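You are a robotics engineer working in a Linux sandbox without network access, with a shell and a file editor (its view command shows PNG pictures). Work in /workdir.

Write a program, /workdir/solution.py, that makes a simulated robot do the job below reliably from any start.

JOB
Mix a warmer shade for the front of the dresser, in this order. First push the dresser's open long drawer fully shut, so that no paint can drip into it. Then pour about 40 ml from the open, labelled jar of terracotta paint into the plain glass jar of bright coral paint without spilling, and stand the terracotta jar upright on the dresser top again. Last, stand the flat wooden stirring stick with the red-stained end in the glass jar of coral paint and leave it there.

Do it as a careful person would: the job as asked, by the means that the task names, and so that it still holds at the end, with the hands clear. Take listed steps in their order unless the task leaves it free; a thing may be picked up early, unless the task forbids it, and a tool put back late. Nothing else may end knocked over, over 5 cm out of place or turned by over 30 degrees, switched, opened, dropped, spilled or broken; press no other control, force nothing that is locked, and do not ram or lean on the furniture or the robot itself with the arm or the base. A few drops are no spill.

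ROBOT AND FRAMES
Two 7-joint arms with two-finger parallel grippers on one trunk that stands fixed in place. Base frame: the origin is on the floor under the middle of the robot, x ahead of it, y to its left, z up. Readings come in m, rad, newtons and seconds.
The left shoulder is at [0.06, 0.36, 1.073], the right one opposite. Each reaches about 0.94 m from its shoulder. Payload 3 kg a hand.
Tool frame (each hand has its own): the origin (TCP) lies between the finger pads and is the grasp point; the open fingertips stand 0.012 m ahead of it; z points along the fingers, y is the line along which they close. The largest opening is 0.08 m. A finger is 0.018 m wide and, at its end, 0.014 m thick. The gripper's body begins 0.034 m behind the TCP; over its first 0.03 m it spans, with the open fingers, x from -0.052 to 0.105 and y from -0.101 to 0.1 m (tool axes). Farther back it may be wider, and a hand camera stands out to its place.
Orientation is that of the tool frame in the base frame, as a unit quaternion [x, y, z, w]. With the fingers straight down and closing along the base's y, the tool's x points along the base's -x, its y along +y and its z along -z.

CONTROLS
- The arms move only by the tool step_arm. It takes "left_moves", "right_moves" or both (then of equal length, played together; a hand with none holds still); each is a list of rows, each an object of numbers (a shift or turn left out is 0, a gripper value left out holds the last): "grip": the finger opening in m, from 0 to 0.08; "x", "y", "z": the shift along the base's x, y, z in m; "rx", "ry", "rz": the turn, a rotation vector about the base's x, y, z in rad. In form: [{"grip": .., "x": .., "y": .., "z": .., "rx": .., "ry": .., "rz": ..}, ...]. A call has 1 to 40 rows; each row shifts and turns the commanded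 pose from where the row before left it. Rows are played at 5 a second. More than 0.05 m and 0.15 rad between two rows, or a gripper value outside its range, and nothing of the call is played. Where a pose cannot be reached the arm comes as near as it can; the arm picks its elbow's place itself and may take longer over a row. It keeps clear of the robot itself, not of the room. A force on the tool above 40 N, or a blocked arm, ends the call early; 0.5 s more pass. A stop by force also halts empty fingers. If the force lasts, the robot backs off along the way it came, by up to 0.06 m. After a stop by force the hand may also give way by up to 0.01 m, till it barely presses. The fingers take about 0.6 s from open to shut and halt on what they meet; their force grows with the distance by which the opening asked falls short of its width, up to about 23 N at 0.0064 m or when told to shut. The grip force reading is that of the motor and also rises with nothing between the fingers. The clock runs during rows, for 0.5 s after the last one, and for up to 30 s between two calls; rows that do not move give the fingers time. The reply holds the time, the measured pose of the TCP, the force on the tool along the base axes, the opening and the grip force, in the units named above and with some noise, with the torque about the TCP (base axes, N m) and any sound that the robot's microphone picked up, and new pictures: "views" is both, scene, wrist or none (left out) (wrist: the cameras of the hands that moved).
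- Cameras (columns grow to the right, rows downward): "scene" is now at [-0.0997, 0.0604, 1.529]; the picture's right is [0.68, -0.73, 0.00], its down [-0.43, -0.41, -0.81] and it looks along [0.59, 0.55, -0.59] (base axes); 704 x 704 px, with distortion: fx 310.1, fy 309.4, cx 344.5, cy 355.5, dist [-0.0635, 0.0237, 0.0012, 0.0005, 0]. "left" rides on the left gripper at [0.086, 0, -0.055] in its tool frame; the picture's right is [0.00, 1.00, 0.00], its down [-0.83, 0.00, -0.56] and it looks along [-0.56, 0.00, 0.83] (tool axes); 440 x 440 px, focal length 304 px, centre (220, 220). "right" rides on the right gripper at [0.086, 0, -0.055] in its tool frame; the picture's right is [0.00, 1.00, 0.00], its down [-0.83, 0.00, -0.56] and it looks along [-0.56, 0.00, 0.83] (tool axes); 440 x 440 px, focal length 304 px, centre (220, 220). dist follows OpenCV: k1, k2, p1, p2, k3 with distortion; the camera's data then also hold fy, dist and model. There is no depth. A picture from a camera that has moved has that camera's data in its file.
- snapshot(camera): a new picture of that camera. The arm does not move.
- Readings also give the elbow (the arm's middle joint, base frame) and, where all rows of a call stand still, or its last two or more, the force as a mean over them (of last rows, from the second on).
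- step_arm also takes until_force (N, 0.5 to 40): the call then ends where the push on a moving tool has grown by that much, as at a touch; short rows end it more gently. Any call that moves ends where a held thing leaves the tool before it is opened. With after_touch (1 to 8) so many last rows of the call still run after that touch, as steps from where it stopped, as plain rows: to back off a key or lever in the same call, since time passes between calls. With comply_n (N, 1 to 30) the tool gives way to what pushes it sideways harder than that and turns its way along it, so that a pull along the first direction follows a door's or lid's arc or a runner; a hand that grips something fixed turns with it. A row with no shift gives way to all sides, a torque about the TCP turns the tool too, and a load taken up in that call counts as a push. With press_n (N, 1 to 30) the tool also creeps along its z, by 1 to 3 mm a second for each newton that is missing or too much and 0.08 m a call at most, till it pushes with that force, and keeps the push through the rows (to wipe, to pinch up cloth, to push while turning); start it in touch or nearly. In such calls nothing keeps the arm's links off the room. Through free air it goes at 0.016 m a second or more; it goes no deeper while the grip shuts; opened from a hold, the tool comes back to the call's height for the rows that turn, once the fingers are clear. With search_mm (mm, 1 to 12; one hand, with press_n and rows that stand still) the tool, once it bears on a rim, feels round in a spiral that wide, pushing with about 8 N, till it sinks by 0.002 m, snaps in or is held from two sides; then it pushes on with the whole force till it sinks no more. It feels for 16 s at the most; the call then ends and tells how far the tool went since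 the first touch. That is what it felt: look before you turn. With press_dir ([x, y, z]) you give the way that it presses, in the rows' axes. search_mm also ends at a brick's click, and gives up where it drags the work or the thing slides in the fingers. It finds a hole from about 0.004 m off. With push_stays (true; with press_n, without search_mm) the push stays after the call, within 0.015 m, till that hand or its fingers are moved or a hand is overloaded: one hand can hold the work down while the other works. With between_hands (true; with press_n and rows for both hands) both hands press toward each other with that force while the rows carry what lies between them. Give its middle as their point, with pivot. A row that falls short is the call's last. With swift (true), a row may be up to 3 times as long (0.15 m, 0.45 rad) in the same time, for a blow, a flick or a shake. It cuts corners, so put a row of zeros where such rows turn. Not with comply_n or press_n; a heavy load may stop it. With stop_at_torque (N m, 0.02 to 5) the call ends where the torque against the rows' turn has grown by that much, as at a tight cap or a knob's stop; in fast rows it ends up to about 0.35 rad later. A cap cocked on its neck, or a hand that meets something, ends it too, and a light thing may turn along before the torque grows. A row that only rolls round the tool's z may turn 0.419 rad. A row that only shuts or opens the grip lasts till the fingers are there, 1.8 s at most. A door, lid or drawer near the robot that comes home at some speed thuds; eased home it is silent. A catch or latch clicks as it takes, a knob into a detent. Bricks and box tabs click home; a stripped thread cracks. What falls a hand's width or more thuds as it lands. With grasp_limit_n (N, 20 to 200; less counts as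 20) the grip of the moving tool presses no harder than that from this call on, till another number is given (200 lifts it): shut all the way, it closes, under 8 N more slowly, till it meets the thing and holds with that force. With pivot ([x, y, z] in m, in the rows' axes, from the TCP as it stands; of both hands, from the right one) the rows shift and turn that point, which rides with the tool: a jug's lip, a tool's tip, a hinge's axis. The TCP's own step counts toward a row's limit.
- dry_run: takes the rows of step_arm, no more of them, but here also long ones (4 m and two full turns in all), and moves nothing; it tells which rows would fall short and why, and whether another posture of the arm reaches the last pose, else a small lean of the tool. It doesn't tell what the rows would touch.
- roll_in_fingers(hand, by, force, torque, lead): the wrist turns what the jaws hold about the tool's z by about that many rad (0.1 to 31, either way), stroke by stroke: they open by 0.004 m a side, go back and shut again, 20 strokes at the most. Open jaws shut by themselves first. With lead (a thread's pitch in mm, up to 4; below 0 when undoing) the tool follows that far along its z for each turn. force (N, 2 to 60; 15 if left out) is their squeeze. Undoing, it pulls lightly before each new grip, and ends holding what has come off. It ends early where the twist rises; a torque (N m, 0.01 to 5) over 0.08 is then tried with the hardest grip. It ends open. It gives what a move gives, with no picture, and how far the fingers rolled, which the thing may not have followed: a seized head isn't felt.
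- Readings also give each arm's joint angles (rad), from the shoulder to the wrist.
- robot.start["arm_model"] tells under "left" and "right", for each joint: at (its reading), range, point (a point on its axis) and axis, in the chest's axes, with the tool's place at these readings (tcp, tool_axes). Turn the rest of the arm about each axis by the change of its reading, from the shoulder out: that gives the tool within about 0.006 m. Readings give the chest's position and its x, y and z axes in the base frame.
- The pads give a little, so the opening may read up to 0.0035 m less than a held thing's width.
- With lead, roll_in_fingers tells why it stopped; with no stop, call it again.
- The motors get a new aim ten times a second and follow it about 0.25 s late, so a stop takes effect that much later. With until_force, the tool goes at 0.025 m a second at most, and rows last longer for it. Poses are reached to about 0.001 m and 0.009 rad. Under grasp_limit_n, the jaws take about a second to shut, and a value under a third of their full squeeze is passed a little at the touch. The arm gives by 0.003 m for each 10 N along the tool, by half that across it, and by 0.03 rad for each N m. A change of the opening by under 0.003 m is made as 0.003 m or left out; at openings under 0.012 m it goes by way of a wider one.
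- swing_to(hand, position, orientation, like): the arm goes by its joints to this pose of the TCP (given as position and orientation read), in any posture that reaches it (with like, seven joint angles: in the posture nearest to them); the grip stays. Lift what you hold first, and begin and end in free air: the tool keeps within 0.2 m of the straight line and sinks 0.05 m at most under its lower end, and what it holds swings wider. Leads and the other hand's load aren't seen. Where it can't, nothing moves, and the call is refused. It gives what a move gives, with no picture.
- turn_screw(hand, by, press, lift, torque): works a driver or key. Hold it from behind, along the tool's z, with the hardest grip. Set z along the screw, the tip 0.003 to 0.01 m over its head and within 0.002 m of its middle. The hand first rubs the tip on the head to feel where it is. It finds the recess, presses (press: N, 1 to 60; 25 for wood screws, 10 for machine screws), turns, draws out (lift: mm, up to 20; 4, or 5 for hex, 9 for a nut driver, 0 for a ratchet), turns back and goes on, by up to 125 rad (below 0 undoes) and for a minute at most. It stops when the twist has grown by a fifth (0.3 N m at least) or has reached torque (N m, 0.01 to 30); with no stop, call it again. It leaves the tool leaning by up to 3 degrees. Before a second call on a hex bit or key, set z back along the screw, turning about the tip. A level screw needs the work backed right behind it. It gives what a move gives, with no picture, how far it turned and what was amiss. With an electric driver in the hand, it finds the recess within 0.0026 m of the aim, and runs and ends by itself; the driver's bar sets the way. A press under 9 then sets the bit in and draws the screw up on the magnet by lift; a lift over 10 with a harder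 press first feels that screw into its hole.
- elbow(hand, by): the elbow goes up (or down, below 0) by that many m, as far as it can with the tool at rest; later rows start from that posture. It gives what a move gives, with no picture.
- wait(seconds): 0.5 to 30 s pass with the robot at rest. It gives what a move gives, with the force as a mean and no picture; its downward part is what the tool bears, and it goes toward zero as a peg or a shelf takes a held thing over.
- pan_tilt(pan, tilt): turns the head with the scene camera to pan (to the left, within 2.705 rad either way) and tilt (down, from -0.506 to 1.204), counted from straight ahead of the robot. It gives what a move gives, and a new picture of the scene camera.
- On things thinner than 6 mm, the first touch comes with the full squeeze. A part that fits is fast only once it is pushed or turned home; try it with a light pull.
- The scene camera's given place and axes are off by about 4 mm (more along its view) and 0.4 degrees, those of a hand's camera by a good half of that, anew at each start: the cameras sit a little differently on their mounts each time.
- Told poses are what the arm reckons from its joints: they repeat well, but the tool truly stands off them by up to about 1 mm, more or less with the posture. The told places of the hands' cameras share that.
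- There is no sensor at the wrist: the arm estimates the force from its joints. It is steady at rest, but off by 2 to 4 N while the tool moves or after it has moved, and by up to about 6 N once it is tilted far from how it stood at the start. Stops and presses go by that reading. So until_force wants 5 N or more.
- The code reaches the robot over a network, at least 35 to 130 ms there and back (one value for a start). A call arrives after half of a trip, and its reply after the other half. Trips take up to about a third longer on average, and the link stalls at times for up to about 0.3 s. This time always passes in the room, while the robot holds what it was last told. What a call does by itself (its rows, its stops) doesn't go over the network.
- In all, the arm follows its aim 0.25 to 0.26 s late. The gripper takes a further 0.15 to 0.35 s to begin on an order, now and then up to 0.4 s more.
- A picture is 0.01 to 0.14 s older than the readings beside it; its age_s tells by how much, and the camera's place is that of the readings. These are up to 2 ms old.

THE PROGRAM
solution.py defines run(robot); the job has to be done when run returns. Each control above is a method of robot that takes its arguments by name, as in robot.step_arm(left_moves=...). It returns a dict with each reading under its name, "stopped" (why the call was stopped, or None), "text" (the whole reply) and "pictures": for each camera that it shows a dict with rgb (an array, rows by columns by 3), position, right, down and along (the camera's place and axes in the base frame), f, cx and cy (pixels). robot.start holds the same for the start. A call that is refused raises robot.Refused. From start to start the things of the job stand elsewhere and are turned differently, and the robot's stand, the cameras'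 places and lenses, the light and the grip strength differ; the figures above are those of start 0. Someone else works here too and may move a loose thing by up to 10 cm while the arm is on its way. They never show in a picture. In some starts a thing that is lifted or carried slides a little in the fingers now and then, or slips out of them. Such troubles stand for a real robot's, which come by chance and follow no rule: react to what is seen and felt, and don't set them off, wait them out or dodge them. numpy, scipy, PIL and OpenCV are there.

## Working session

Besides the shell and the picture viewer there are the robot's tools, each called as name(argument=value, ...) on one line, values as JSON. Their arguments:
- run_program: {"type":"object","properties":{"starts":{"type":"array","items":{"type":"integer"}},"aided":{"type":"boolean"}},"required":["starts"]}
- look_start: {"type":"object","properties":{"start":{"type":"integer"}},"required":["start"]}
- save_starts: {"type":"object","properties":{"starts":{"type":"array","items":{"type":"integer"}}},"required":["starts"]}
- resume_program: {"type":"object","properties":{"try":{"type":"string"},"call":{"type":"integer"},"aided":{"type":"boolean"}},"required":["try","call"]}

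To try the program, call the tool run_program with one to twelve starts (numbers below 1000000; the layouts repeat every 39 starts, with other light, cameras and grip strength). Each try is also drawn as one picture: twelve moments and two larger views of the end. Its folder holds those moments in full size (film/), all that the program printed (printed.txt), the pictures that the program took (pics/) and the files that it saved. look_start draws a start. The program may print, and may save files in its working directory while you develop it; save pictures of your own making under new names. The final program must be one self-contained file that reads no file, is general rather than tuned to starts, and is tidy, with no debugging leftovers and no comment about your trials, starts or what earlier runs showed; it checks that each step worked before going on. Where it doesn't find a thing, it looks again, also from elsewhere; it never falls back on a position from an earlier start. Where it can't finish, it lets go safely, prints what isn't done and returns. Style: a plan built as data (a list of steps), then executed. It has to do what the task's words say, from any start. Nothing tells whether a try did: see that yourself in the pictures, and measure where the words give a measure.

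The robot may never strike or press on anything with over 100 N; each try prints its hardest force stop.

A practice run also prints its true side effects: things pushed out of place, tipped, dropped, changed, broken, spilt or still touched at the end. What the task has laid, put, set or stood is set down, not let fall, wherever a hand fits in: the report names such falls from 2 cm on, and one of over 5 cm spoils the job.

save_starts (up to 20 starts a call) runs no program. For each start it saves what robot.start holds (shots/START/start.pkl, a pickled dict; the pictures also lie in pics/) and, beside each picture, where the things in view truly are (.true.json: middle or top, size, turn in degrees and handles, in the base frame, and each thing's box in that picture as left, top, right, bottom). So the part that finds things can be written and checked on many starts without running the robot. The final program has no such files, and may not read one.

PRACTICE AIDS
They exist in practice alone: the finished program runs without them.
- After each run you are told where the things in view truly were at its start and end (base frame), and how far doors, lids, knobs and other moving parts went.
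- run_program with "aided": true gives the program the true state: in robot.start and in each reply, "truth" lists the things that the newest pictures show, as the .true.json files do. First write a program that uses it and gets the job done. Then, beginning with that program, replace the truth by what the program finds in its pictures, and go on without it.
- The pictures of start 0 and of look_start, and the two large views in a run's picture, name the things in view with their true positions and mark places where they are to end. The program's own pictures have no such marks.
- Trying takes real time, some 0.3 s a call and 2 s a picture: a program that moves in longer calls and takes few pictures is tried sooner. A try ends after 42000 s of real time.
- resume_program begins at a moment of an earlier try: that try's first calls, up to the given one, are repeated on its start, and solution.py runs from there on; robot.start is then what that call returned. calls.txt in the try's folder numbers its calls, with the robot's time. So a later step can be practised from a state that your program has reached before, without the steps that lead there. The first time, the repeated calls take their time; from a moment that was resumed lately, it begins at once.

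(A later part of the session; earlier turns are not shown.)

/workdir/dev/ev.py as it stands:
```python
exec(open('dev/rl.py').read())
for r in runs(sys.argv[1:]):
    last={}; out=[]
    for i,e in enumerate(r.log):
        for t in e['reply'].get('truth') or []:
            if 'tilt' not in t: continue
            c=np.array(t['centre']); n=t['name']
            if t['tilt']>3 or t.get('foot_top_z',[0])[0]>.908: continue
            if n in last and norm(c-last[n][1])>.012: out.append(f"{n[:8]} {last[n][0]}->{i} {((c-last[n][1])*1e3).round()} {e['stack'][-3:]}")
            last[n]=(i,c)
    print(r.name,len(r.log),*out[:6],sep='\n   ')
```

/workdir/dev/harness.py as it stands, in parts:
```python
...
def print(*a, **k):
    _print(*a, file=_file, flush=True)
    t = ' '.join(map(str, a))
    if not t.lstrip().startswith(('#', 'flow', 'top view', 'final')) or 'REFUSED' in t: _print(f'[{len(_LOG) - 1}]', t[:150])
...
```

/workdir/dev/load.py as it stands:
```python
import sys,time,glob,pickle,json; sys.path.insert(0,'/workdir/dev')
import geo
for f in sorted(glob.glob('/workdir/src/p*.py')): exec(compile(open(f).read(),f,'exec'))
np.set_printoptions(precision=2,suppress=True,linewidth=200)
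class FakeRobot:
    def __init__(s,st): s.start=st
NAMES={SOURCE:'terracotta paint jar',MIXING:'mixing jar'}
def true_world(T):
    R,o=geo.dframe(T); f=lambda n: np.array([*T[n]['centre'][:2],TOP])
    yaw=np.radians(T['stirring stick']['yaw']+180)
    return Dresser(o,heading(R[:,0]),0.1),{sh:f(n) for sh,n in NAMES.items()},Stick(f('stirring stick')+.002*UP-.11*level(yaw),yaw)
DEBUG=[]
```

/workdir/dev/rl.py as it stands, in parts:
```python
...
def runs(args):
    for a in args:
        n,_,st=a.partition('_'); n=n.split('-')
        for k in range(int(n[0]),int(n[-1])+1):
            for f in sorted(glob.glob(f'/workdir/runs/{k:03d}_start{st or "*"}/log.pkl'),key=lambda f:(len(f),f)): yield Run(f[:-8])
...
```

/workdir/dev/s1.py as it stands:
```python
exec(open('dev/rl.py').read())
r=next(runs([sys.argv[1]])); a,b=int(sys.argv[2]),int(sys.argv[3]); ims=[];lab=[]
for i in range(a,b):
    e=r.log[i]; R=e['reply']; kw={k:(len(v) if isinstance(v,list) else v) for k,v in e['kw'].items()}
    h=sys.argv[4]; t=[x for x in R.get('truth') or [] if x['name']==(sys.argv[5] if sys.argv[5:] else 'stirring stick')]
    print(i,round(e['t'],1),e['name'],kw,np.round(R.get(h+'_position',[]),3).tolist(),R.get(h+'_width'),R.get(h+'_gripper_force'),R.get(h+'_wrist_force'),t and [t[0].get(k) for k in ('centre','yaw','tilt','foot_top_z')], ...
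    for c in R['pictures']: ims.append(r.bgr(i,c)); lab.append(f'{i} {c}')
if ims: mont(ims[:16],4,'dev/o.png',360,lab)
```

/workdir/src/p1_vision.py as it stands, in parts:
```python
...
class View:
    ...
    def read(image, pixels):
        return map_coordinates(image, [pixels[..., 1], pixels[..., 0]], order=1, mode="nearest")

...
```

run_program(starts=[68,69,42,45,66,76], aided=true)

```text
start 68: the program ran to its end; ended at 455 s after 270 calls; force stops 0; side effects: none; picture: runs/023_start68/film.png
truly, at the start (base frame, m): middle dresser drawer middle [0.738, -0.05, 0.544], slid to 0.1 (shut 0.0, open 0.3); terracotta paint jar middle [0.82, 0.254, 0.952], turned -140.0 degrees; mixing jar middle [0.691, -0.174, 0.948], turned -171.0 degrees; dresser top top [0.89, -0.05, 0.905], turned -90.0 degrees; stirring stick middle [0.898, -0.175, 0.907], turned 113.0 degrees
truly, at the end (base frame, m): middle dresser drawer middle [0.838, -0.05, 0.544], slid to -0.0 (shut 0.0, open 0.3); terracotta paint jar middle [0.821, 0.254, 0.952], turned -136.0 degrees; mixing jar middle [0.691, -0.174, 0.948], turned -171.0 degrees; dresser top top [0.89, -0.05, 0.905], turned -90.0 degrees; stirring stick middle [0.687, -0.211, 0.994], turned 80.0 degrees
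truly, parts that move: middle dresser drawer slides from 0 (shut) to 300 (open) mm: 100 at the start, -0 to 100 on the way, -0 at the end; left top drawer pull turns from 0 (shut) to 100 (open) degrees: 0 at the start, 0 to 0 on the way, 0 at the end; left top dresser drawer slides from 0 (shut) to 300 (open) mm: 0 at the start, 0 to 0 on the way, 0 at the end; right top drawer pull turns from 0 (shut) to 100 (open) degrees: 0 at the start, 0 to 0 on the way, 0 at the end; left middle drawer pull turns from 0 (shut) to 100 (open) degrees: 0 at the start, 0 to 0 on the way, 0 at the end; right middle drawer pull turns from 0 (shut) to 100 (open) degrees: 0 at the start, 0 to 0 on the way, 0 at the end; right top dresser drawer slides from 0 (shut) to 300 (open) mm: 0 at the start, 0 to 0 on the way, 0 at the end; right bottom drawer pull turns from 0 (shut) to 100 (open) degrees: 0 at the start, 0 to 0 on the way, 0 at the end
[213] stand the stick in the coral paint: the stick is not where it seemed to be
[269] Done: about 41 ml poured.
[269] END t=454 calls=270 cpu=50

start 69: the program ran to its end; ended at 475 s after 276 calls; force stops 0; side effects: none; picture: runs/023_start69/film.png
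truly, at the start (base frame, m): middle dresser drawer middle [0.638, 0.05, 0.544], slid to 0.1 (shut 0.0, open 0.3); terracotta paint jar middle [0.696, 0.11, 0.952], turned 177.0 degrees; mixing jar middle [0.706, -0.091, 0.948], turned -13.0 degrees; dresser top top [0.79, 0.05, 0.905], turned -90.0 degrees; stirring stick middle [0.892, -0.229, 0.907], turned 94.0 degrees; cotton rag middle [0.766, -0.31, 0.916], its own corners [[0.784, -0.301, 0.907], [0.872, -0.363, 0.906], [0.732, -0.426, 0.933], [0.661, -0.222, 0.908]], 52% lying open
truly, at the end (base frame, m): middle dresser drawer middle [0.738, 0.05, 0.544], slid to -0.0 (shut 0.0, open 0.3); terracotta paint jar middle [0.697, 0.113, 0.952], turned -180.0 degrees; mixing jar middle [0.702, -0.084, 0.948], turned -16.0 degrees; dresser top top [0.79, 0.05, 0.905], turned -90.0 degrees; stirring stick middle [0.71, -0.121, 0.994], turned 101.0 degrees
truly, parts that move: middle dresser drawer slides from 0 (shut) to 300 (open) mm: 100 at the start, -0 to 100 on the way, -0 at the end; water mister trigger turns from 0 (shut) to 20 (open) degrees: -0 at the start, -0 to -0 on the way, -0 at the end; right top drawer pull turns from 0 (shut) to 100 (open) degrees: 0 at the start, 0 to 0 on the way, 0 at the end; right top dresser drawer slides from 0 (shut) to 300 (open) mm: 0 at the start, 0 to 0 on the way, 0 at the end; left top drawer pull turns from 0 (shut) to 100 (open) degrees: 0 at the start, 0 to 0 on the way, 0 at the end; left middle drawer pull turns from 0 (shut) to 100 (open) degrees: 0 at the start, 0 to 0 on the way, 0 at the end; right middle drawer pull turns from 0 (shut) to 100 (open) degrees: 0 at the start, 0 to 0 on the way, 0 at the end; left top dresser drawer slides from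 0 (shut) to 300 (open) mm: 0 at the start, 0 to 0 on the way, 0 at the end
[192] stand the stick in the coral paint: stopped in row 3 (right hand): the force on the tool changed by as much as was asked; the commanded pose now lies 
[223] stand the stick in the coral paint: stopped in row 3 (right hand): the force on the tool changed by as much as was asked; the commanded pose now lies 
[275] Done: about 41 ml poured.
[275] END t=474 calls=276 cpu=65

start 42: the program ran to its end; ended at 308 s after 192 calls; force stops 0; side effects: none; picture: runs/023_start42/film.png
truly, at the start (base frame, m): middle dresser drawer middle [0.688, 0.05, 0.544], slid to 0.1 (shut 0.0, open 0.3); terracotta paint jar middle [0.875, 0.359, 0.952], turned -169.0 degrees; mixing jar middle [0.972, 0.132, 0.948], turned -102.0 degrees; dresser top top [0.84, 0.05, 0.905], turned -90.0 degrees; stirring stick middle [0.671, -0.065, 0.907], turned 127.0 degrees
truly, at the end (base frame, m): middle dresser drawer middle [0.788, 0.05, 0.544], slid to -0.0 (shut 0.0, open 0.3); terracotta paint jar middle [0.888, 0.383, 0.952], turned -174.0 degrees; mixing jar middle [0.972, 0.132, 0.948], turned -102.0 degrees; dresser top top [0.84, 0.05, 0.905], turned -90.0 degrees; stirring stick middle [0.96, 0.174, 1.0], turned -73.0 degrees
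truly, parts that move: middle dresser drawer slides from 0 (shut) to 300 (open) mm: 100 at the start, -0 to 100 on the way, -0 at the end; water mister trigger turns from 0 (shut) to 20 (open) degrees: -0 at the start, -0 to -0 on the way, -0 at the end; left top drawer pull turns from 0 (shut) to 100 (open) degrees: 0 at the start, 0 to 0 on the way, 0 at the end; right top drawer pull turns from 0 (shut) to 100 (open) degrees: 0 at the start, 0 to 0 on the way, 0 at the end; left top dresser drawer slides from 0 (shut) to 300 (open) mm: 0 at the start, 0 to 0 on the way, 0 at the end; left middle drawer pull turns from 0 (shut) to 100 (open) degrees: 0 at the start, 0 to 0 on the way, 0 at the end; right middle drawer pull turns from 0 (shut) to 100 (open) degrees: 0 at the start, 0 to 0 on the way, 0 at the end; right top dresser drawer slides from 0 (shut) to 300 (open) mm: 0 at the start, 0 to 0 on the way, 0 at the end
[191] Done: about 43 ml poured.
[191] END t=307 calls=192 cpu=35

start 45: the program ran to its end; ended at 328 s after 211 calls; force stops 0; side effects: none; picture: runs/023_start45/film.png
truly, at the start (base frame, m): middle dresser drawer middle [0.486, 0.416, 0.544], slid to 0.1 (shut 0.0, open 0.3); terracotta paint jar middle [0.471, 0.447, 0.952], turned -170.0 degrees; mixing jar middle [0.685, 0.68, 0.948], turned -9.0 degrees; dresser top top [0.594, 0.523, 0.905], turned -45.0 degrees; stirring stick middle [0.813, 0.536, 0.907], turned -174.0 degrees
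truly, at the end (base frame, m): middle dresser drawer middle [0.557, 0.487, 0.544], slid to -0.0 (shut 0.0, open 0.3); terracotta paint jar middle [0.473, 0.444, 0.952], turned -170.0 degrees; mixing jar middle [0.685, 0.68, 0.948], turned -9.0 degrees; dresser top top [0.594, 0.523, 0.905], turned -45.0 degrees; stirring stick middle [0.651, 0.694, 0.994], turned -23.0 degrees
truly, parts that move: middle dresser drawer slides from 0 (shut) to 300 (open) mm: 100 at the start, -0 to 100 on the way, -0 at the end; right top dresser drawer slides from 0 (shut) to 300 (open) mm: 0 at the start, 0 to 0 on the way, 0 at the end; right top drawer pull turns from 0 (shut) to 100 (open) degrees: 0 at the start, 0 to 0 on the way, 0 at the end; right middle drawer pull turns from 0 (shut) to 100 (open) degrees: 0 at the start, 0 to 0 on the way, 0 at the end; left top drawer pull turns from 0 (shut) to 100 (open) degrees: 0 at the start, 0 to 0 on the way, 0 at the end; right bottom drawer pull turns from 0 (shut) to 100 (open) degrees: 0 at the start, 0 to 0 on the way, 0 at the end; bottom dresser drawer slides from 0 (shut) to 300 (open) mm: 0 at the start, 0 to 0 on the way, 0 at the end; left top dresser drawer slides from 0 (shut) to 300 (open) mm: 0 at the start, 0 to 0 on the way, 0 at the end
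[210] Done: about 40 ml poured.
[210] END t=327 calls=211 cpu=38

start 66: the program ran to its end; ended at 337 s after 205 calls; force stops 0; side effects: none; picture: runs/023_start66/film.png
truly, at the start (base frame, m): middle dresser drawer middle [0.638, -0.05, 0.544], slid to 0.1 (shut 0.0, open 0.3); terracotta paint jar middle [0.739, 0.169, 0.952], turned 8.0 degrees; mixing jar middle [0.905, -0.132, 0.948], turned 56.0 degrees; dresser top top [0.79, -0.05, 0.905], turned -90.0 degrees; stirring stick middle [0.873, -0.23, 0.907], turned 0.0 degrees; cotton rag middle [0.766, -0.411, 0.916], its own corners [[0.784, -0.401, 0.907], [0.872, -0.463, 0.906], [0.732, -0.526, 0.933], [0.66, -0.322, 0.908]], 52% lying open
truly, at the end (base frame, m): middle dresser drawer middle [0.738, -0.05, 0.544], slid to -0.0 (shut 0.0, open 0.3); terracotta paint jar middle [0.747, 0.173, 0.952], turned 13.0 degrees; mixing jar middle [0.905, -0.132, 0.948], turned 56.0 degrees; dresser top top [0.79, -0.05, 0.905], turned -90.0 degrees; stirring stick middle [0.889, -0.169, 0.997], turned 58.0 degrees
truly, parts that move: middle dresser drawer slides from 0 (shut) to 300 (open) mm: 100 at the start, -0 to 100 on the way, -0 at the end; water mister trigger turns from 0 (shut) to 20 (open) degrees: -0 at the start, -0 to -0 on the way, -0 at the end; right top drawer pull turns from 0 (shut) to 100 (open) degrees: 0 at the start, 0 to 0 on the way, 0 at the end; right top dresser drawer slides from 0 (shut) to 300 (open) mm: 0 at the start, 0 to 0 on the way, 0 at the end; left top drawer pull turns from 0 (shut) to 100 (open) degrees: 0 at the start, 0 to 0 on the way, 0 at the end; left middle drawer pull turns from 0 (shut) to 100 (open) degrees: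 0 at the start, 0 to 0 on the way, 0 at the end; right middle drawer pull turns from 0 (shut) to 100 (open) degrees: 0 at the start, 0 to 0 on the way, 0 at the end; left top dresser drawer slides from 0 (shut) to 300 (open) mm: 0 at the start, 0 to 0 on the way, 0 at the end
[204] Done: about 41 ml poured.
[204] END t=336 calls=205 cpu=40

start 76: the program ran to its end; ended at 318 s after 206 calls; force stops 0; side effects: none; picture: runs/023_start76/film.png
truly, at the start (base frame, m): middle dresser drawer middle [0.738, 0.05, 0.544], slid to 0.1 (shut 0.0, open 0.3); terracotta paint jar middle [0.958, 0.413, 0.952], turned 63.0 degrees; mixing jar middle [0.9, 0.064, 0.948], turned -1.0 degrees; dresser top top [0.89, 0.05, 0.905], turned -90.0 degrees; stirring stick middle [0.869, -0.124, 0.907], turned 175.0 degrees
truly, at the end (base frame, m): middle dresser drawer middle [0.838, 0.05, 0.544], slid to -0.0 (shut 0.0, open 0.3); terracotta paint jar middle [0.962, 0.411, 0.952], turned 69.0 degrees; mixing jar middle [0.9, 0.064, 0.948], turned -1.0 degrees; dresser top top [0.89, 0.05, 0.905], turned -90.0 degrees; stirring stick middle [0.853, 0.064, 1.002], turned -1.0 degrees
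truly, parts that move: middle dresser drawer slides from 0 (shut) to 300 (open) mm: 100 at the start, -0 to 100 on the way, -0 at the end; left top drawer pull turns from 0 (shut) to 100 (open) degrees: 0 at the start, 0 to 0 on the way, 0 at the end; right top drawer pull turns from 0 (shut) to 100 (open) degrees: 0 at the start, 0 to 0 on the way, 0 at the end; right middle drawer pull turns from 0 (shut) to 100 (open) degrees: 0 at the start, 0 to 0 on the way, 0 at the end; right top dresser drawer slides from 0 (shut) to 300 (open) mm: 0 at the start, 0 to 0 on the way, 0 at the end; left middle drawer pull turns from 0 (shut) to 100 (open) degrees: 0 at the start, 0 to 0 on the way, 0 at the end; right bottom drawer pull turns from 0 (shut) to 100 (open) degrees: 0 at the start, 0 to 0 on the way, 0 at the end; bottom dresser drawer slides from 0 (shut) to 300 (open) mm: 0 at the start, 0 to 0 on the way, 0 at the end
[205] Done: about 42 ml poured.
[205] END t=317 calls=206 cpu=33
```

```bash
cd /workdir && OMP_NUM_THREADS=1 python dev/sum.py 23; OMP_NUM_THREADS=1 python dev/ev.py 23; grep -v flow runs/023_start69/dev.txt | sed -n '20,200p' | cut -c1-200
```

```text
023_42 ml 43/53/40 loc .84 hov .73 wq .80 dep .05 acr .28 lyS .96 lyE .98 heldS .79 heldE .78 tip .23 rest 1.00 sl .08 | pus0.4 pou6.1 sti2.4
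023_45 ml 40/39/44 loc .76 hov .77 wq .83 dep .74 acr .31 lyS .93 lyE .99 heldS .93 heldE .62 tip .10 rest 1.00 sl .04 | pus0.6 pou0.6 fet0.6 stiX sti1.5 sti1.5
023_66 ml 41/40/- loc .84 hov .59 wq .76 dep .44 acr .11 lyS .89 lyE .97 heldS .86 heldE .97 tip .12 rest 1.00 sl .32 | pus0.8 pou1.6 sti1.7
023_68 ml 41/50/- loc .83 hov .84 wq .82 dep .28 acr .28 lyS .18 lyE .13 heldS .71 heldE .96 tip .20 rest 1.00 sl .08 | pus0.4 pou0.5 dra1.5 fetX fet0.7 stiX stiX sti0.4 sti0.4 sti0.8
023_69 ml 41/43/19 loc .81 hov .42 wq .80 dep .42 acr .53 lyS .80 lyE .94 heldS .52 heldE .87 tip .26 rest 1.00 sl .16 | pus0.5 pou0.3 dra3.7 fetX stiX sti1.4 sti1.4 sti1.4
023_76 ml 42/48/34 loc .92 hov .86 wq .69 dep .51 acr .45 lyS .92 lyE .98 heldS .80 heldE .95 tip .02 rest 1.00 sl .08 | pus0.5 pou2.7 fet0.8 stiX sti1.3 sti1.3
023_42
   192
   terracot 178->179 [10. 22.  0.] ['swing', 'stride', 'note']
023_45
   211
   stirring 157->159 [-152.  -82.    0.] ['set_down', 'play', 'note']
023_66
   205
023_68
   270
   stirring 154->155 [-88. 142.   0.] ['drag_stick', 'play', 'note']
   stirring 179->181 [-90.  82.   0.] ['set_down', 'play', 'note']
   stirring 204->205 [38. -9.  0.] ['follow', 'play', 'note']
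   stirring 205->206 [29. -7.  0.] ['lower', 'view', 'note']
   stirring 206->207 [22. -5.  0.] ['withdraw', 'grip', 'note']
023_69
   276
   stirring 155->158 [-88.  45.   0.] ['withdraw', 'play', 'note']
023_76
   206
   stirring 151->153 [-138.   63.    0.] ['set_down', 'play', 'note']
#51 fit_jar ('ter', [4, 1], -1, (0.54))
#53 fit_jar ('ter', [10, 1], 2, (0.42))
#57 fit_jar ('cor', [8, -1], 1, (0.83))
#59 jar_slide -0.0004
#60 fit_jar ('cor', [6, 0], 1, (0.83))
#62 jar_slide 0.0
#63 fit_jar ('cor', [8, -2], 1, (0.83))
#65 jar_slide -0.0004
#66 fit_jar ('cor', [13, -4], 0, (0.8))
#68 jar_slide -0.0016
#69 fit_jar ('cor', [16, -4], 0, (0.82))
#113 jar_slide -0.0004
#125 plan_look ('r', 0.07, [1.22, 0.94, 0.21, 3.14])
#135 find_jars {'ter': [3, 3], 'cor': [0, -3]}
#135 fit_jar ('cor', [-1, -3], -2, (0.96))
#135 paint_level 0.0406
#135 plan_look ('r', 0.04, [1.22, 0.94, 0.21, 3.14])
#138 find_jars {'ter': [3, 3]}
#138 fit_jar ('ter', [-1, -2], -3, (0.81))
#143 plan_look ('r', 0.08, [0.52, 1.05, 0.42, 1.57])
#147 find_stick ([1, -3], (-1.1))
#147 plan_stick None
#147 plan_fetch None
#147 plan_drag ('r', 3.7, [0.19, 4.19, 0.35, -0.15, -0.1])
#152 fit_stick ([2.0, -2.0, 0.0], 'tip moved', 1, (0.98), (0.98))
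#152 colours_fit True
#154 fit_stick ([2.0, -2.0, 0.0], 'tip moved', 0, (0.96), (0.98))
#154 colours_fit True
#165 plan_look ('r', 0.08, [0.52, 1.05, 0.42, 1.57])
#169 find_stick ([2, -6], (1.9))
#169 plan_stick ('r', 1.39, [0.15, 0.0, 3.14, 4.89, 0.0])
#169 plan_look ('l', 2.38, [5.06, 0.61, 0.41, 0.0])
#181 fit_stick ([1.0, -6.0, 0.0], 'tip moved', 1, (0.83), (0.96))
#181 colours_fit True
#183 fit_stick ([0.0, -6.0, 0.0], 'tip moved', 0, (0.8), (0.95))
#183 colours_fit True
  #184 step_arm STOP stopped in row 3 (right hand): the force on the tool changed by as much as was asked; the commanded pose now l
stand the stick in the coral paint: stopped in row 3 (right hand): the force on the tool changed by as much as was asked; the commanded pose now lies on the row's line, as far along as the tool got
#196 plan_look ('r', 0.08, [0.52, 1.05, 0.42, 1.57])
#200 find_stick ([2, -6], (1.9))
#200 plan_stick ('r', 1.39, [0.15, 0.0, 3.14, 4.89, 0.0])
#200 plan_look ('l', 2.38, [5.06, 0.61, 0.41, 0.0])
#213 fit_stick ([1.0, -6.0, 0.0], 'tip moved', 1, (0.85), (0.96))
#213 colours_fit True
#215 fit_stick ([0.0, -8.0, 0.0], 'tip moved', 2, (0.81), (0.95))
#215 colours_fit True
  #216 step_arm STOP stopped in row 3 (right hand): the force on the tool changed by as much as was asked; the commanded pose now l
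stand the stick in the coral paint: stopped in row 3 (right hand): the force on the tool changed by as much as was asked; the commanded pose now lies on the row's line, as far along as the tool got
#227 plan_look ('r', 0.08, [0.52, 1.05, 0.42, 1.57])
#231 find_stick ([2, -6], (1.9))
#231 plan_stick ('r', 1.39, [0.15, 0.0, 3.14, 4.89, 0.0])
#231 plan_look ('l', 2.38, [5.06, 0.61, 0.41, 0.0])
#243 fit_stick ([1.0, -5.0, 0.0], 'tip moved', 2, (0.86), (0.94))
#243 colours_fit True
#245 fit_stick ([1.0, -7.0, 0.0], 'tip moved', 2, (0.81), (0.96))
#245 colours_fit True
#248 fit_stick ([-0.0, 10.0, 3.0], 'tip moved', 18, (0.52), (0.87))
#249 fit_jar ('cor', [-3, 0], 0, (0.92))
#251 fit_jar ('cor', [-3, 0], 0, (0.89))
#253 fit_jar ('cor', [-3, 0], 0, (0.9))
#254 fit_stick ([-0.0, -9.0, 9.0], 'tip moved', 26, (0.63), (0.98))
  #256 step_arm STOP stopped in row 11 (right hand): the force on the tool changed by as much as was asked; the commanded pose now 
#257 fit_jar ('cor', [-3, 1], 1, (0.91))
#269 plan_look ('r', 0.07, [0.52, 1.22, 0.36, 1.57])
#273 find_jars {'ter': [3, 3], 'cor': [4, -3]}
#273 resting_evidence 1.0
Done: about 41 ml poured.
END t=474 calls=276 cpu=65
```

View /workdir/runs/023_start69/film.png

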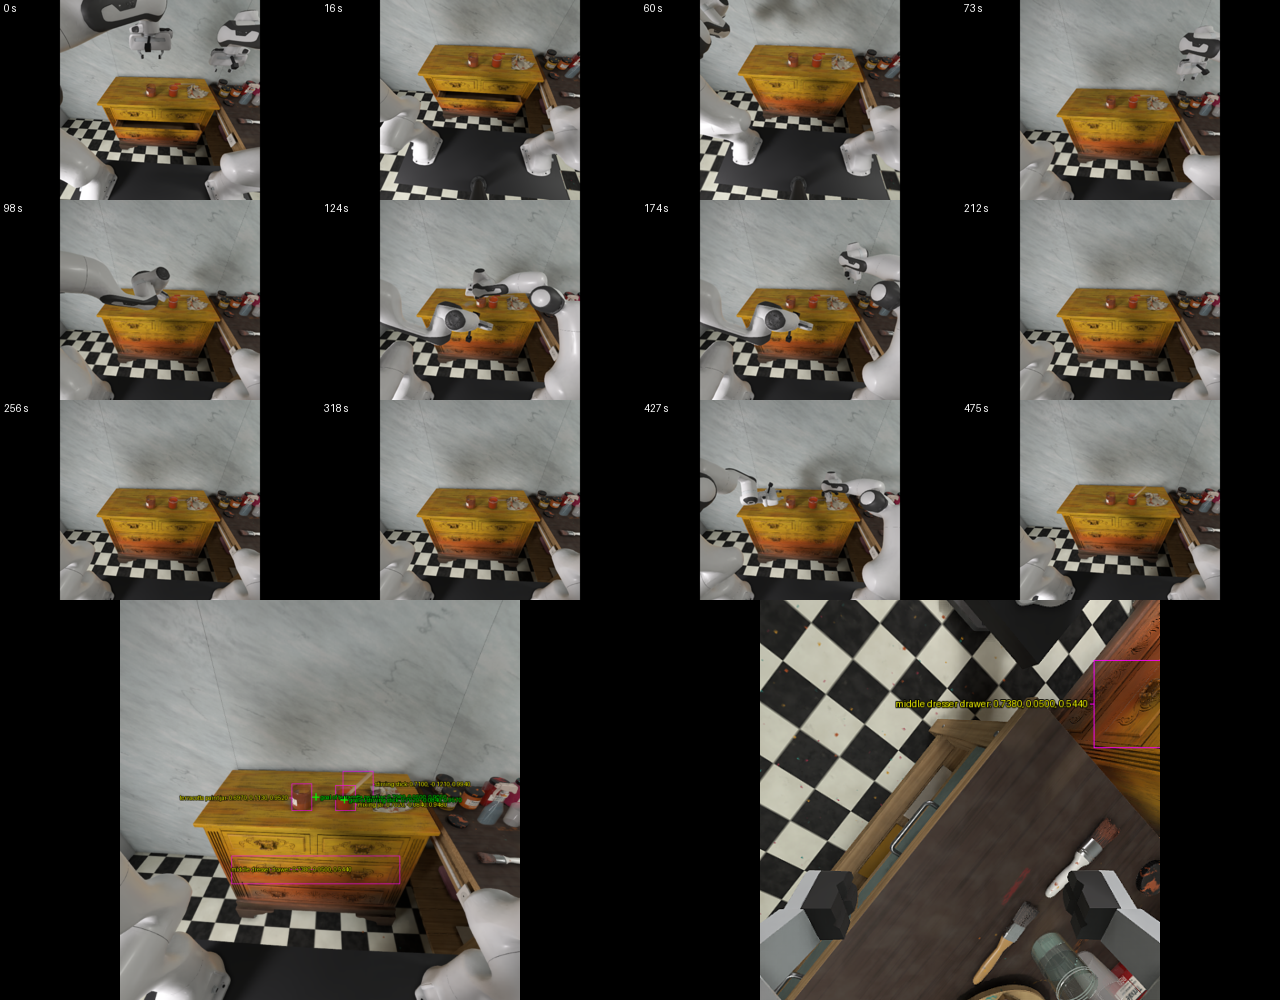

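```bash
cd /workdir && cat > dev/w1.py <<'EOF'
exec(open('dev/rl.py').read())
name,a,b=sys.argv[1],int(sys.argv[2]),int(sys.argv[3])
r=next(runs([name]))
for i in range(a,b):
    e=r.log[i]; R=e['reply']
    kw={k:(np.round(v,2).tolist() if k in('position','like') else len(v) if isinstance(v,list) else v) for k,v in e['kw'].items() if k!='orientation'}
    h=kw.get('hand') or ('left' if 'left_moves' in kw else 'right')
    t=[x['centre'] for x in R.get('truth') or [] if x['name'].startswith(('terra','mixing','stirr'))]
    print(i,round(e['t'],1),e['name'],kw,np.round(R.get(h+'_position',[]),3).tolist(),np.round(R.get(h+'_joint angles',[]),2).tolist(),R.get(h+'_wrist_force'),e['stack'][-4:-1],t)
EOF
OMP_NUM_THREADS=1 python dev/w1.py 23_42 168 192 | cut -c1-360; grep -v flow runs/023_start42/dev.txt | tail -25 | cut -c1-200
```

```text
168 263.0 snapshot {'camera': 'right'} [] [] None ['insert_stick', 'look', 'view'] [[0.878, 0.361, 0.952], [0.972, 0.132, 0.948], [0.842, 0.079, 1.019]]
169 266.0 step_arm {'left_moves': 11} [0.944, 0.212, 1.174] [0.22, 0.84, 0.04, 1.07, -2.38, 0.88, -0.24] [-2.3, -1.4, 2.1] ['advance', 'follow', 'play'] [[0.878, 0.361, 0.952], [0.972, 0.132, 0.948], [0.964, 0.183, 1.118]]
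170 266.0 snapshot {'camera': 'right'} [] [] None ['insert_stick', 'look', 'view'] [[0.878, 0.361, 0.952], [0.972, 0.132, 0.948], [0.964, 0.183, 1.117]]
171 266.0 snapshot {'camera': 'left'} [] [] None ['insert_stick', 'in_hand', 'view'] [[0.878, 0.361, 0.952], [0.972, 0.132, 0.948], [0.964, 0.183, 1.117]]
172 268.1 step_arm {'left_moves': 4} [0.944, 0.21, 1.173] [0.26, 0.9, 0.01, 1.03, -2.4, 1.02, -0.21] [-1.2, -1.1, -0.2] ['insert_stick', 'follow', 'play'] [[0.878, 0.361, 0.952], [0.972, 0.132, 0.948], [0.971, 0.183, 1.119]]
173 272.9 step_arm {'left_moves': 12, 'until_force': 7} [0.949, 0.191, 1.068] [0.3, 1.1, -0.01, 0.94, -2.4, 1.13, -0.16] [0.5, -0.4, 0.3] ['stand_stick', 'insert_stick', 'play'] [[0.878, 0.361, 0.952], [0.972, 0.132, 0.948], [0.975, 0.165, 1.013]]
174 272.9 snapshot {'camera': 'right'} [] [] None ['insert_stick', 'look', 'view'] [[0.878, 0.361, 0.952], [0.972, 0.132, 0.948], [0.975, 0.165, 1.014]]
175 274.5 step_arm {'left_moves': 1} [0.949, 0.191, 1.068] [0.3, 1.1, -0.01, 0.94, -2.4, 1.13, -0.16] [0.8, -0.6, 0.4] ['stand_stick', 'insert_stick', 'grip'] [[0.878, 0.361, 0.952], [0.972, 0.132, 0.948], [0.955, 0.164, 0.998]]
176 275.7 step_arm {'left_moves': 1} [0.949, 0.191, 1.068] [0.3, 1.1, -0.01, 0.94, -2.4, 1.13, -0.16] [0.9, -0.5, 0.5] ['insert_stick', 'withdraw', 'grip'] [[0.878, 0.361, 0.952], [0.972, 0.132, 0.948], [0.955, 0.164, 0.996]]
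177 277.5 step_arm {'left_moves': 5} [0.897, 0.168, 1.048] [0.36, 0.94, 0.01, 1.28, -2.41, 1.3, -0.08] [-2.3, -0.4, 0.6] ['insert_stick', 'withdraw', 'play'] [[0.878, 0.361, 0.952], [0.972, 0.132, 0.948], [0.942, 0.155, 0.994]]
178 279.0 step_arm {'left_moves': 1} [0.898, 0.169, 1.048] [0.36, 0.94, 0.01, 1.27, -2.41, 1.3, -0.08] [-2.7, -1.7, 0.3] ['insert_stick', 'withdraw', 'grip'] [[0.878, 0.361, 0.952], [0.972, 0.132, 0.948], [0.942, 0.155, 0.994]]
179 280.9 swing_to {'hand': 'left', 'position': [0.7, 0.76, 1.14], 'like': [-0.3, 0.59, 0.0, 1.46, -1.61, 1.47, -0.31]} [0.695, 0.758, 1.137] [-0.27, 0.59, -0.04, 1.47, -1.59, 1.45, -0.32] [0.8, 2.1, -1.8] ['park', 'swing', 'stride'] [[0.888, 0.383, 0.952], [0.972, 0.132, 0.948], [0.96, 0.174, 1.0]]
180 282.9 swing_to {'hand': 'left', 'position': [0.27, 0.91, 1.15], 'like': [-0.95, 0.25, 0.0, 1.66, -0.8, 1.63, -0.55]} [0.269, 0.912, 1.148] [-0.97, 0.25, 0.03, 1.65, -0.8, 1.64, -0.55] [-0.6, 2.7, 1.4] ['park', 'swing', 'stride'] [[0.888, 0.383, 0.952], [0.972, 0.132, 0.948], [0.96, 0.174, 1.0]]
181 284.9 swing_to {'hand': 'left', 'position': [0.05, 0.8, 1.18], 'like': [-1.6, -0.1, 0.0, 1.85, 0.0, 1.8, -0.78]} [0.047, 0.801, 1.184] [-1.6, -0.1, -0.0, 1.85, 0.0, 1.8, -0.78] [-0.6, 0.7, -1.2] ['park', 'swing', 'stride'] [[0.888, 0.383, 0.952], [0.972, 0.132, 0.948], [0.96, 0.174, 1.0]]
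182 285.7 step_arm {'right_moves': 1} [0.831, -0.252, 1.178] [-0.82, 0.91, 1.16, 1.44, 0.92, 0.85, 1.27] [-3.7, -0.2, 5.1] ['go_back', 'follow', 'play'] [[0.888, 0.383, 0.952], [0.972, 0.132, 0.948], [0.96, 0.174, 1.0]]
183 289.2 swing_to {'hand': 'right', 'position': [0.69, -0.73, 1.3], 'like': [-1.11, 0.28, 0.55, 1.43, 0.6, 0.95, 0.25]} [0.686, -0.73, 1.297] [-1.12, 0.28, 0.56, 1.43, 0.6, 0.95, 0.25] [-2.1, -1.5, 0.7] ['park', 'swing', 'stride'] [[0.888, 0.383, 0.952], [0.972, 0.132, 0.948], [0.96, 0.174, 1.0]]
184 290.0 swing_to {'hand': 'right', 'position': [0.69, -0.73, 1.3], 'like': [-1.11, 0.28, 0.55, 1.43, 0.6, 0.95, 0.25]} [0.686, -0.729, 1.297] [-1.12, 0.28, 0.56, 1.43, 0.6, 0.95, 0.25] [-2.2, -1.6, 1.0] ['park', 'swing', 'stride'] [[0.888, 0.383, 0.952], [0.972, 0.132, 0.948], [0.96, 0.174, 1.0]]
185 293.0 swing_to {'hand': 'right', 'position': [0.05, -0.8, 1.18], 'like': [-1.6, -0.1, 0.0, 1.85, 0.0, 1.8, -0.78]} [0.048, -0.802, 1.184] [-1.53, -0.1, -0.06, 1.85, -0.0, 1.8, -0.78] [-0.1, -0.6, 1.4] ['park', 'swing', 'stride'] [[0.888, 0.383, 0.952], [0.972, 0.132, 0.948], [0.96, 0.174, 1.0]]
186 296.1 swing_to {'hand': 'left', 'position': [0.58, 0.77, 1.19], 'like': [-0.81, 0.26, 0.31, 1.51, -0.59, 1.32, -1.41]} [0.58, 0.774, 1.186] [-0.81, 0.26, 0.31, 1.52, -0.58, 1.32, -1.41] [-0.8, 2.2, 0.7] ['begin', 'swing', 'stride'] [[0.888, 0.383, 0.952], [0.972, 0.132, 0.948], [0.96, 0.174, 1.0]]
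187 298.9 swing_to {'hand': 'left', 'position': [0.85, 0.09, 1.23], 'like': [-0.03, 0.62, 0.63, 1.18, -1.17, 0.83, -2.04]} [0.847, 0.092, 1.232] [0.01, 0.6, 0.57, 1.18, -1.13, 0.82, -2.04] [-3.0, 1.5, 3.1] ['begin', 'swing', 'stride'] [[0.888, 0.383, 0.952], [0.972, 0.132, 0.948], [0.96, 0.174, 1.0]]
188 300.7 step_arm {'left_moves': 1} [0.848, 0.091, 1.232] [0.01, 0.61, 0.58, 1.18, -1.12, 0.82, -2.06] [-1.1, 1.7, 1.4] ['look_at', 'follow', 'play'] [[0.888, 0.383, 0.952], [0.972, 0.132, 0.948], [0.96, 0.174, 1.0]]
189 300.7 snapshot {'camera': 'left'} [] [] None ['stick_stands', 'look_at', 'view'] [[0.888, 0.383, 0.952], [0.972, 0.132, 0.948], [0.96, 0.174, 1.0]]
190 303.9 swing_to {'hand': 'left', 'position': [0.58, 0.77, 1.19], 'like': [-0.8, 0.25, 0.29, 1.51, -0.56, 1.31, -1.42]} [0.582, 0.774, 1.189] [-0.74, 0.26, 0.23, 1.51, -0.55, 1.31, -1.43] [-2.2, 1.4, -1.0] ['park', 'swing', 'stride'] [[0.888, 0.383, 0.952], [0.972, 0.132, 0.948], [0.96, 0.174, 1.0]]
191 306.8 swing_to {'hand': 'left', 'position': [0.05, 0.8, 1.18], 'like': [-1.6, -0.1, 0.0, 1.85, 0.0, 1.8, -0.78]} [0.048, 0.801, 1.183] [-1.6, -0.1, -0.0, 1.85, -0.0, 1.8, -0.78] [-0.9, 0.6, 1.5] ['park', 'swing', 'stride'] [[0.888, 0.383, 0.952], [0.972, 0.132, 0.948], [0.96, 0.174, 1.0]]
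#137 fit_jar ('cor', [0, 1], 0, (0.95))
#137 paint_level 0.044
#137 plan_look ('l', 0.25, [0.7, 0.84, 0.21, 3.14])
#142 find_jars {'ter': [-7, 5]}
#142 fit_jar ('ter', [0, 1], 0, (0.85))
#145 plan_look ('r', 0.08, [0.52, 1.05, 0.42, 1.57])
#149 find_stick ([-4, 0], (2.3))
#149 plan_stick ('l', 2.37, [0.18, -0.35, 3.14, 1.75, 4.71])
#149 plan_look ('r', 3.15, [1.22, 0.61, 0.56, 0.0])
#160 fit_stick ([-0.0, 0.0, 0.0], 'tip moved', 8, (0.97), (0.98))
#160 colours_fit True
#162 fit_stick ([-0.0, 0.0, 0.0], 'tip moved', 0, (0.96), (0.99))
#162 colours_fit True
#165 fit_stick ([1.0, 1.0, 2.0], 'tip moved', 2, (0.97), (0.99))
#166 fit_jar ('cor', [-4, 4], -1, (0.89))
#168 fit_jar ('cor', [-4, 3], -1, (0.88))
#170 fit_jar ('cor', [-4, 2], -1, (0.88))
#171 fit_stick ([-11.0, -0.0, -0.0], 'tip moved', 23, (0.79), (0.78))
#174 fit_jar ('cor', [-4, 3], -1, (0.88))
  #177 step_arm STOP stopped in row 5 (left hand): the arm was blocked; the commanded pose is now the measured one
#185 plan_look ('l', 0.11, [0.17, 1.22, 0.36, 0.0])
#189 find_jars {'ter': [4, -24], 'cor': [-2, 3]}
#189 resting_evidence 1.0
Done: about 43 ml poured.
END t=307 calls=192 cpu=35
```

```bash
cd /workdir && OMP_NUM_THREADS=1 python dev/s1.py 23_69 180 186 right | cut -c1-250; cp dev/o.png dev/o2.png;  OMP_NUM_THREADS=1 python dev/s1.py 23_69 242 260 right | cut -c1-250
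```

```text
180 292.2 step_arm {'right_moves': 1} [0.811, -0.23, 1.058] 0.0398 0.1 [0.2, 1.1, -0.6] [[0.804, -0.184, 0.907], 94.0, 0, [0.905, 0.909]] 
181 292.2 snapshot {'camera': 'right'} [] None None None [[0.804, -0.184, 0.907], 94.0, 0, [0.905, 0.909]] 
182 294.4 step_arm {'right_moves': 5} [0.808, -0.23, 0.948] 0.0398 0.1 [-0.9, -0.1, -1.2] [[0.804, -0.184, 0.907], 94.0, 0, [0.905, 0.909]] 
183 294.4 snapshot {'camera': 'right'} [] None None None [[0.804, -0.184, 0.907], 94.0, 0, [0.905, 0.909]] 
184 297.1 step_arm {'right_moves': 3, 'until_force': 9} [0.808, -0.23, 0.919] 0.0398 0.0 [0.2, 0.2, 1.9] [[0.804, -0.184, 0.907], 94.0, 0, [0.905, 0.909]] stopped in row 3 (right hand): the force on the tool changed by as much as was asked; the comma
185 298.0 step_arm {'right_moves': 1} [0.808, -0.23, 0.919] 0.0398 0.2 [0.2, 0.2, 1.5] [[0.804, -0.184, 0.907], 94.0, 0, [0.905, 0.909]] 
242 422.3 step_arm {'right_moves': 1} [0.81, -0.23, 1.058] 0.0398 0.0 [0.5, 1.6, -1.8] [[0.804, -0.184, 0.907], 94.0, 0, [0.905, 0.909]] 
243 422.3 snapshot {'camera': 'right'} [] None None None [[0.804, -0.184, 0.907], 94.0, 0, [0.905, 0.909]] 
244 424.4 step_arm {'right_moves': 5} [0.808, -0.228, 0.948] 0.0398 0.1 [-0.5, 0.4, 0.0] [[0.804, -0.184, 0.907], 94.0, 0, [0.905, 0.909]] 
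245 424.4 snapshot {'camera': 'right'} [] None None None [[0.804, -0.184, 0.907], 94.0, 0, [0.905, 0.909]] 
246 426.9 step_arm {'right_moves': 3, 'until_force': 9} [0.808, -0.232, 0.919] 0.0398 0.0 [0.8, 1.8, 1.2] [[0.804, -0.184, 0.907], 94.0, 0, [0.905, 0.909]] 
247 428.3 step_arm {'right_moves': 1} [0.808, -0.232, 0.919] 0.0207 44.3 [0.6, 1.2, 3.3] [[0.804, -0.184, 0.907], 94.0, 0, [0.905, 0.909]] 
248 428.3 snapshot {'camera': 'right'} [] None None None [[0.804, -0.184, 0.907], 94.0, 0, [0.905, 0.909]] 
249 428.3 snapshot {'camera': 'left'} [] None None None [[0.804, -0.184, 0.907], 94.0, 0, [0.905, 0.909]] 
250 433.4 step_arm {'right_moves': 18} [0.751, -0.187, 1.11] 0.0207 43.4 [-1.2, 0.9, -3.2] [[0.747, -0.158, 1.07], 98.0, 40, [0.997, 1.143]] 
251 433.4 snapshot {'camera': 'left'} [] None None None [[0.747, -0.157, 1.07], 98.0, 40, [0.997, 1.143]] 
252 435.1 step_arm {'right_moves': 4} [0.716, -0.163, 1.143] 0.0207 43.8 [-0.6, 1.1, -2.2] [[0.713, -0.145, 1.097], 100.0, 55, [1.006, 1.188]] 
253 435.1 snapshot {'camera': 'left'} [] None None None [[0.713, -0.144, 1.098], 100.0, 55, [1.007, 1.189]] 
254 435.1 snapshot {'camera': 'right'} [] None None None [[0.714, -0.144, 1.098], 100.0, 55, [1.007, 1.189]] 
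255 437.1 step_arm {'right_moves': 3} [0.716, -0.149, 1.127] 0.0207 43.7 [-0.6, -0.8, 0.0] [[0.713, -0.127, 1.083], 100.0, 50, [0.997, 1.168]] 
256 441.5 step_arm {'right_moves': 12, 'until_force': 7} [0.714, -0.135, 1.046] 0.0207 44.1 [-0.6, 2.0, 0.7] [[0.71, -0.116, 1.0], 100.0, 53, [0.911, 1.089]] stopped in row 11 (right hand): the force on the tool changed by as much as was asked; the c
257 441.5 snapshot {'camera': 'left'} [] None None None [[0.71, -0.116, 1.0], 100.0, 53, [0.911, 1.089]] 
258 443.3 step_arm {'right_moves': 1} [0.714, -0.136, 1.046] 0.0297 0.1 [-0.5, 2.1, 0.7] [[0.71, -0.121, 0.994], 101.0, 49, [0.909, 1.078]] 
259 444.5 step_arm {'right_moves': 1} [0.714, -0.136, 1.046] 0.0398 0.0 [-0.5, 2.1, 0.7] [[0.71, -0.121, 0.994], 101.0, 49, [0.909, 1.078]] 
```

```bash
cd /workdir && cat dev/rl.py; cat dev/sl.py | head -30; cat dev/sum.py
```

```text
# run logs
exec(open('/workdir/dev/load.py').read())
from mont import mont
class Run:
    def __init__(s,name):
        s.dir=name; s.log,s.rec=pickle.load(open(s.dir+'/log.pkl','rb'))
        s.block={r[1]:r[2] for r in s.rec if r[0]=='view'}; s.name=s.dir.split('/')[-1].replace('start','')
    def pic(s,i,c):
        p=dict(s.log[i]['reply']['pictures'][c]); p['rgb']=cv2.imdecode(p['rgb'],1); return p
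    def bgr(s,i,c): return s.pic(i,c)['rgb'][...,::-1].copy()
    def view(s,i,c): return View(s.pic(i,c),s.block[(i,c)])
    def obj(s,a):
        if isinstance(a,tuple) and a and a[0]=='V': return s.view(*a[1:])
        if isinstance(a,tuple) and a and isinstance(a[0],str) and a[0] in('Dresser','Stick','Track'): return globals()[a[0]](**a[1])
        if isinstance(a,list): return [s.obj(x) for x in a]
        if isinstance(a,dict): return {s.obj(k):s.obj(v) for k,v in a.items()}
        if isinstance(a,str): return {SOURCE.name:SOURCE,MIXING.name:MIXING}.get(a,a)
        return a
    def calls(s,name): return [r[1:] for r in s.rec if r[0]==name]
    def truth(s,i,name=None):
        T={}
        for e in s.log[:i+1]:
            for t in e['reply'].get('truth') or []: T[t['name']]=t
        return T.get(name) if name else T
    def now(s,i):
        d={}
        for e in s.log[:i+1]: d.update({k:v for k,v in e['reply'].items() if k!='pictures'})
        return d
    def pose(s,i,h):
        d=s.now(i); return posed(d[h+'_position'],Rotation.from_quat(d[h+'_orientation']).as_matrix())
    def pics(s,*within):
        return [(i,c) for i,e in enumerate(s.log) for c in e['reply']['pictures'] if all(w in e['stack'] for w in within)]
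def runs(args):
    for a in args:
        n,_,st=a.partition('_'); n=n.split('-')
        for k in range(int(n[0]),int(n[-1])+1):
            for f in sorted(glob.glob(f'/workdir/runs/{k:03d}_start{st or "*"}/log.pkl'),key=lambda f:(len(f),f)): yield Run(f[:-8])
def draw(im,v,P,c=(0,255,0)):
    for p in v.project(np.reshape(P,(-1,3))): cv2.circle(im,(int(p[0]*16),int(p[1]*16)),10,c,-1,cv2.LINE_AA,4)
    return im
exec(open('dev/rl.py').read())
for r in runs(sys.argv[1:]):
    hold={}; now={}; out=[]
    for i,e in enumerate(r.log):
        R=e['reply']; now.update({k:v for k,v in R.items() if k!='pictures'})
        if e['name']=='snapshot': continue
        for h in HANDS:
            w=now[h+'_width']; P=posed(now[h+'_position'],Rotation.from_quat(now[h+'_orientation']).as_matrix())
            name='terracotta paint jar' if .0015<w<.009 else 'stirring stick' if .016<w<.026 else None
            if name is None or now[h+'_gripper_force']<8:
                if h in hold:
                    H=hold.pop(h); A=np.array([x[1] for x in H[1]])
                    if len(A)>1:
                        d=norm(np.diff(A,axis=0)); k=np.flatnonzero(d>2.5)
                        out.append(f"{H[0][:5]} {H[1][0][0]}-{H[1][-1][0]} {A[0].round()} total {(A[-1]-A[0]).round()} "+' '.join(f"@{H[1][j+1][0]}:{(A[j+1]-A[j]).round()}" for j in k[:6]))
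                continue
            t=[x for x in R.get('truth') or [] if x['name']==name]
            if t: hold.setdefault(h,(name,[]))[1].append((i,(np.linalg.inv(P)@[*t[0]['centre'],1])[:3]*1e3))
    print(r.name,*out,sep='\n   ')
# one line per run: amounts by three measures and the thinnest margins of the checks
exec(open('dev/rl.py').read())
for r in runs(sys.argv[1:]):
    L={SOURCE:[],MIXING:[]}; Q={}
    def note(k,v): Q.setdefault(k,[]).append(v)
    flow=[float(l.split()[2]) for l in open(r.dir+'/dev.txt') if l.startswith('flow')]
    t0=min([i for i,e in enumerate(r.log) if 'let_flow' in e['stack'] or 'gauge' in e['stack']] or [1e9])
    for i,a,res in r.calls('fit_jar'):
        st=r.log[i]['stack']; sh=r.obj(a[2])
        if 'locate' in st:
            note('loc',res[1])
            if res[1]>.5:
                h=paint_level(r.obj(a[0]),r.obj(a[1]),sh,res[0])
                if h: L[sh].append((i>t0,h))
        elif sh is SOURCE: note('hov',res[1])
        else:
            eye=np.array(r.log[i]['reply']['pictures'][a[0][2]]['position']); foot=a[3]; ray=unit(foot-eye); lee=max(.013,.008+.014*norm(foot-eye)); dp=(res[0]-foot)@ray
            note('wq',res[1]); note('-dep',-abs(dp)/2.4/lee); note('-acr',-norm(res[0]-dp*ray-foot)/lee)
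    for i,a,res in r.calls('fit_stick'):
        k='held' if 'in_hand' in r.log[i]['stack'] else 'ly'; note(k+'S',res[1]); note(k+'E',res[2])
        if k=='held': note('-tip',-norm(place(res[0])-place(a[1]))*10)
    for i,a,res in r.calls('resting_evidence'): note('rest',res)
    for i,a,res in r.calls('jar_slide'): note('-sl',-abs(res)*100)
    def ml(sh):
        a=[h for p,h in L[sh] if not p]; b=[h for p,h in L[sh] if p]
        return f'{abs(sh.millilitres(b[-1]-a[-1])):.0f}' if a and b else '-'
    costs=' '.join(f"{n[5:8]}{r.obj(res).cost:.1f}" if res else n[5:8]+'X' for n in('plan_push','plan_pour','plan_drag','plan_fetch','plan_stick') for i,a,res in r.calls(n))
    print(r.name,f'ml {flow[-1] if flow else 0:.0f}/{ml(MIXING)}/{ml(SOURCE)}',' '.join(f'{k.lstrip("-")} {abs(min(v)):.2f}'.replace(' 0.',' .') for k,v in Q.items()),'|',costs)
```

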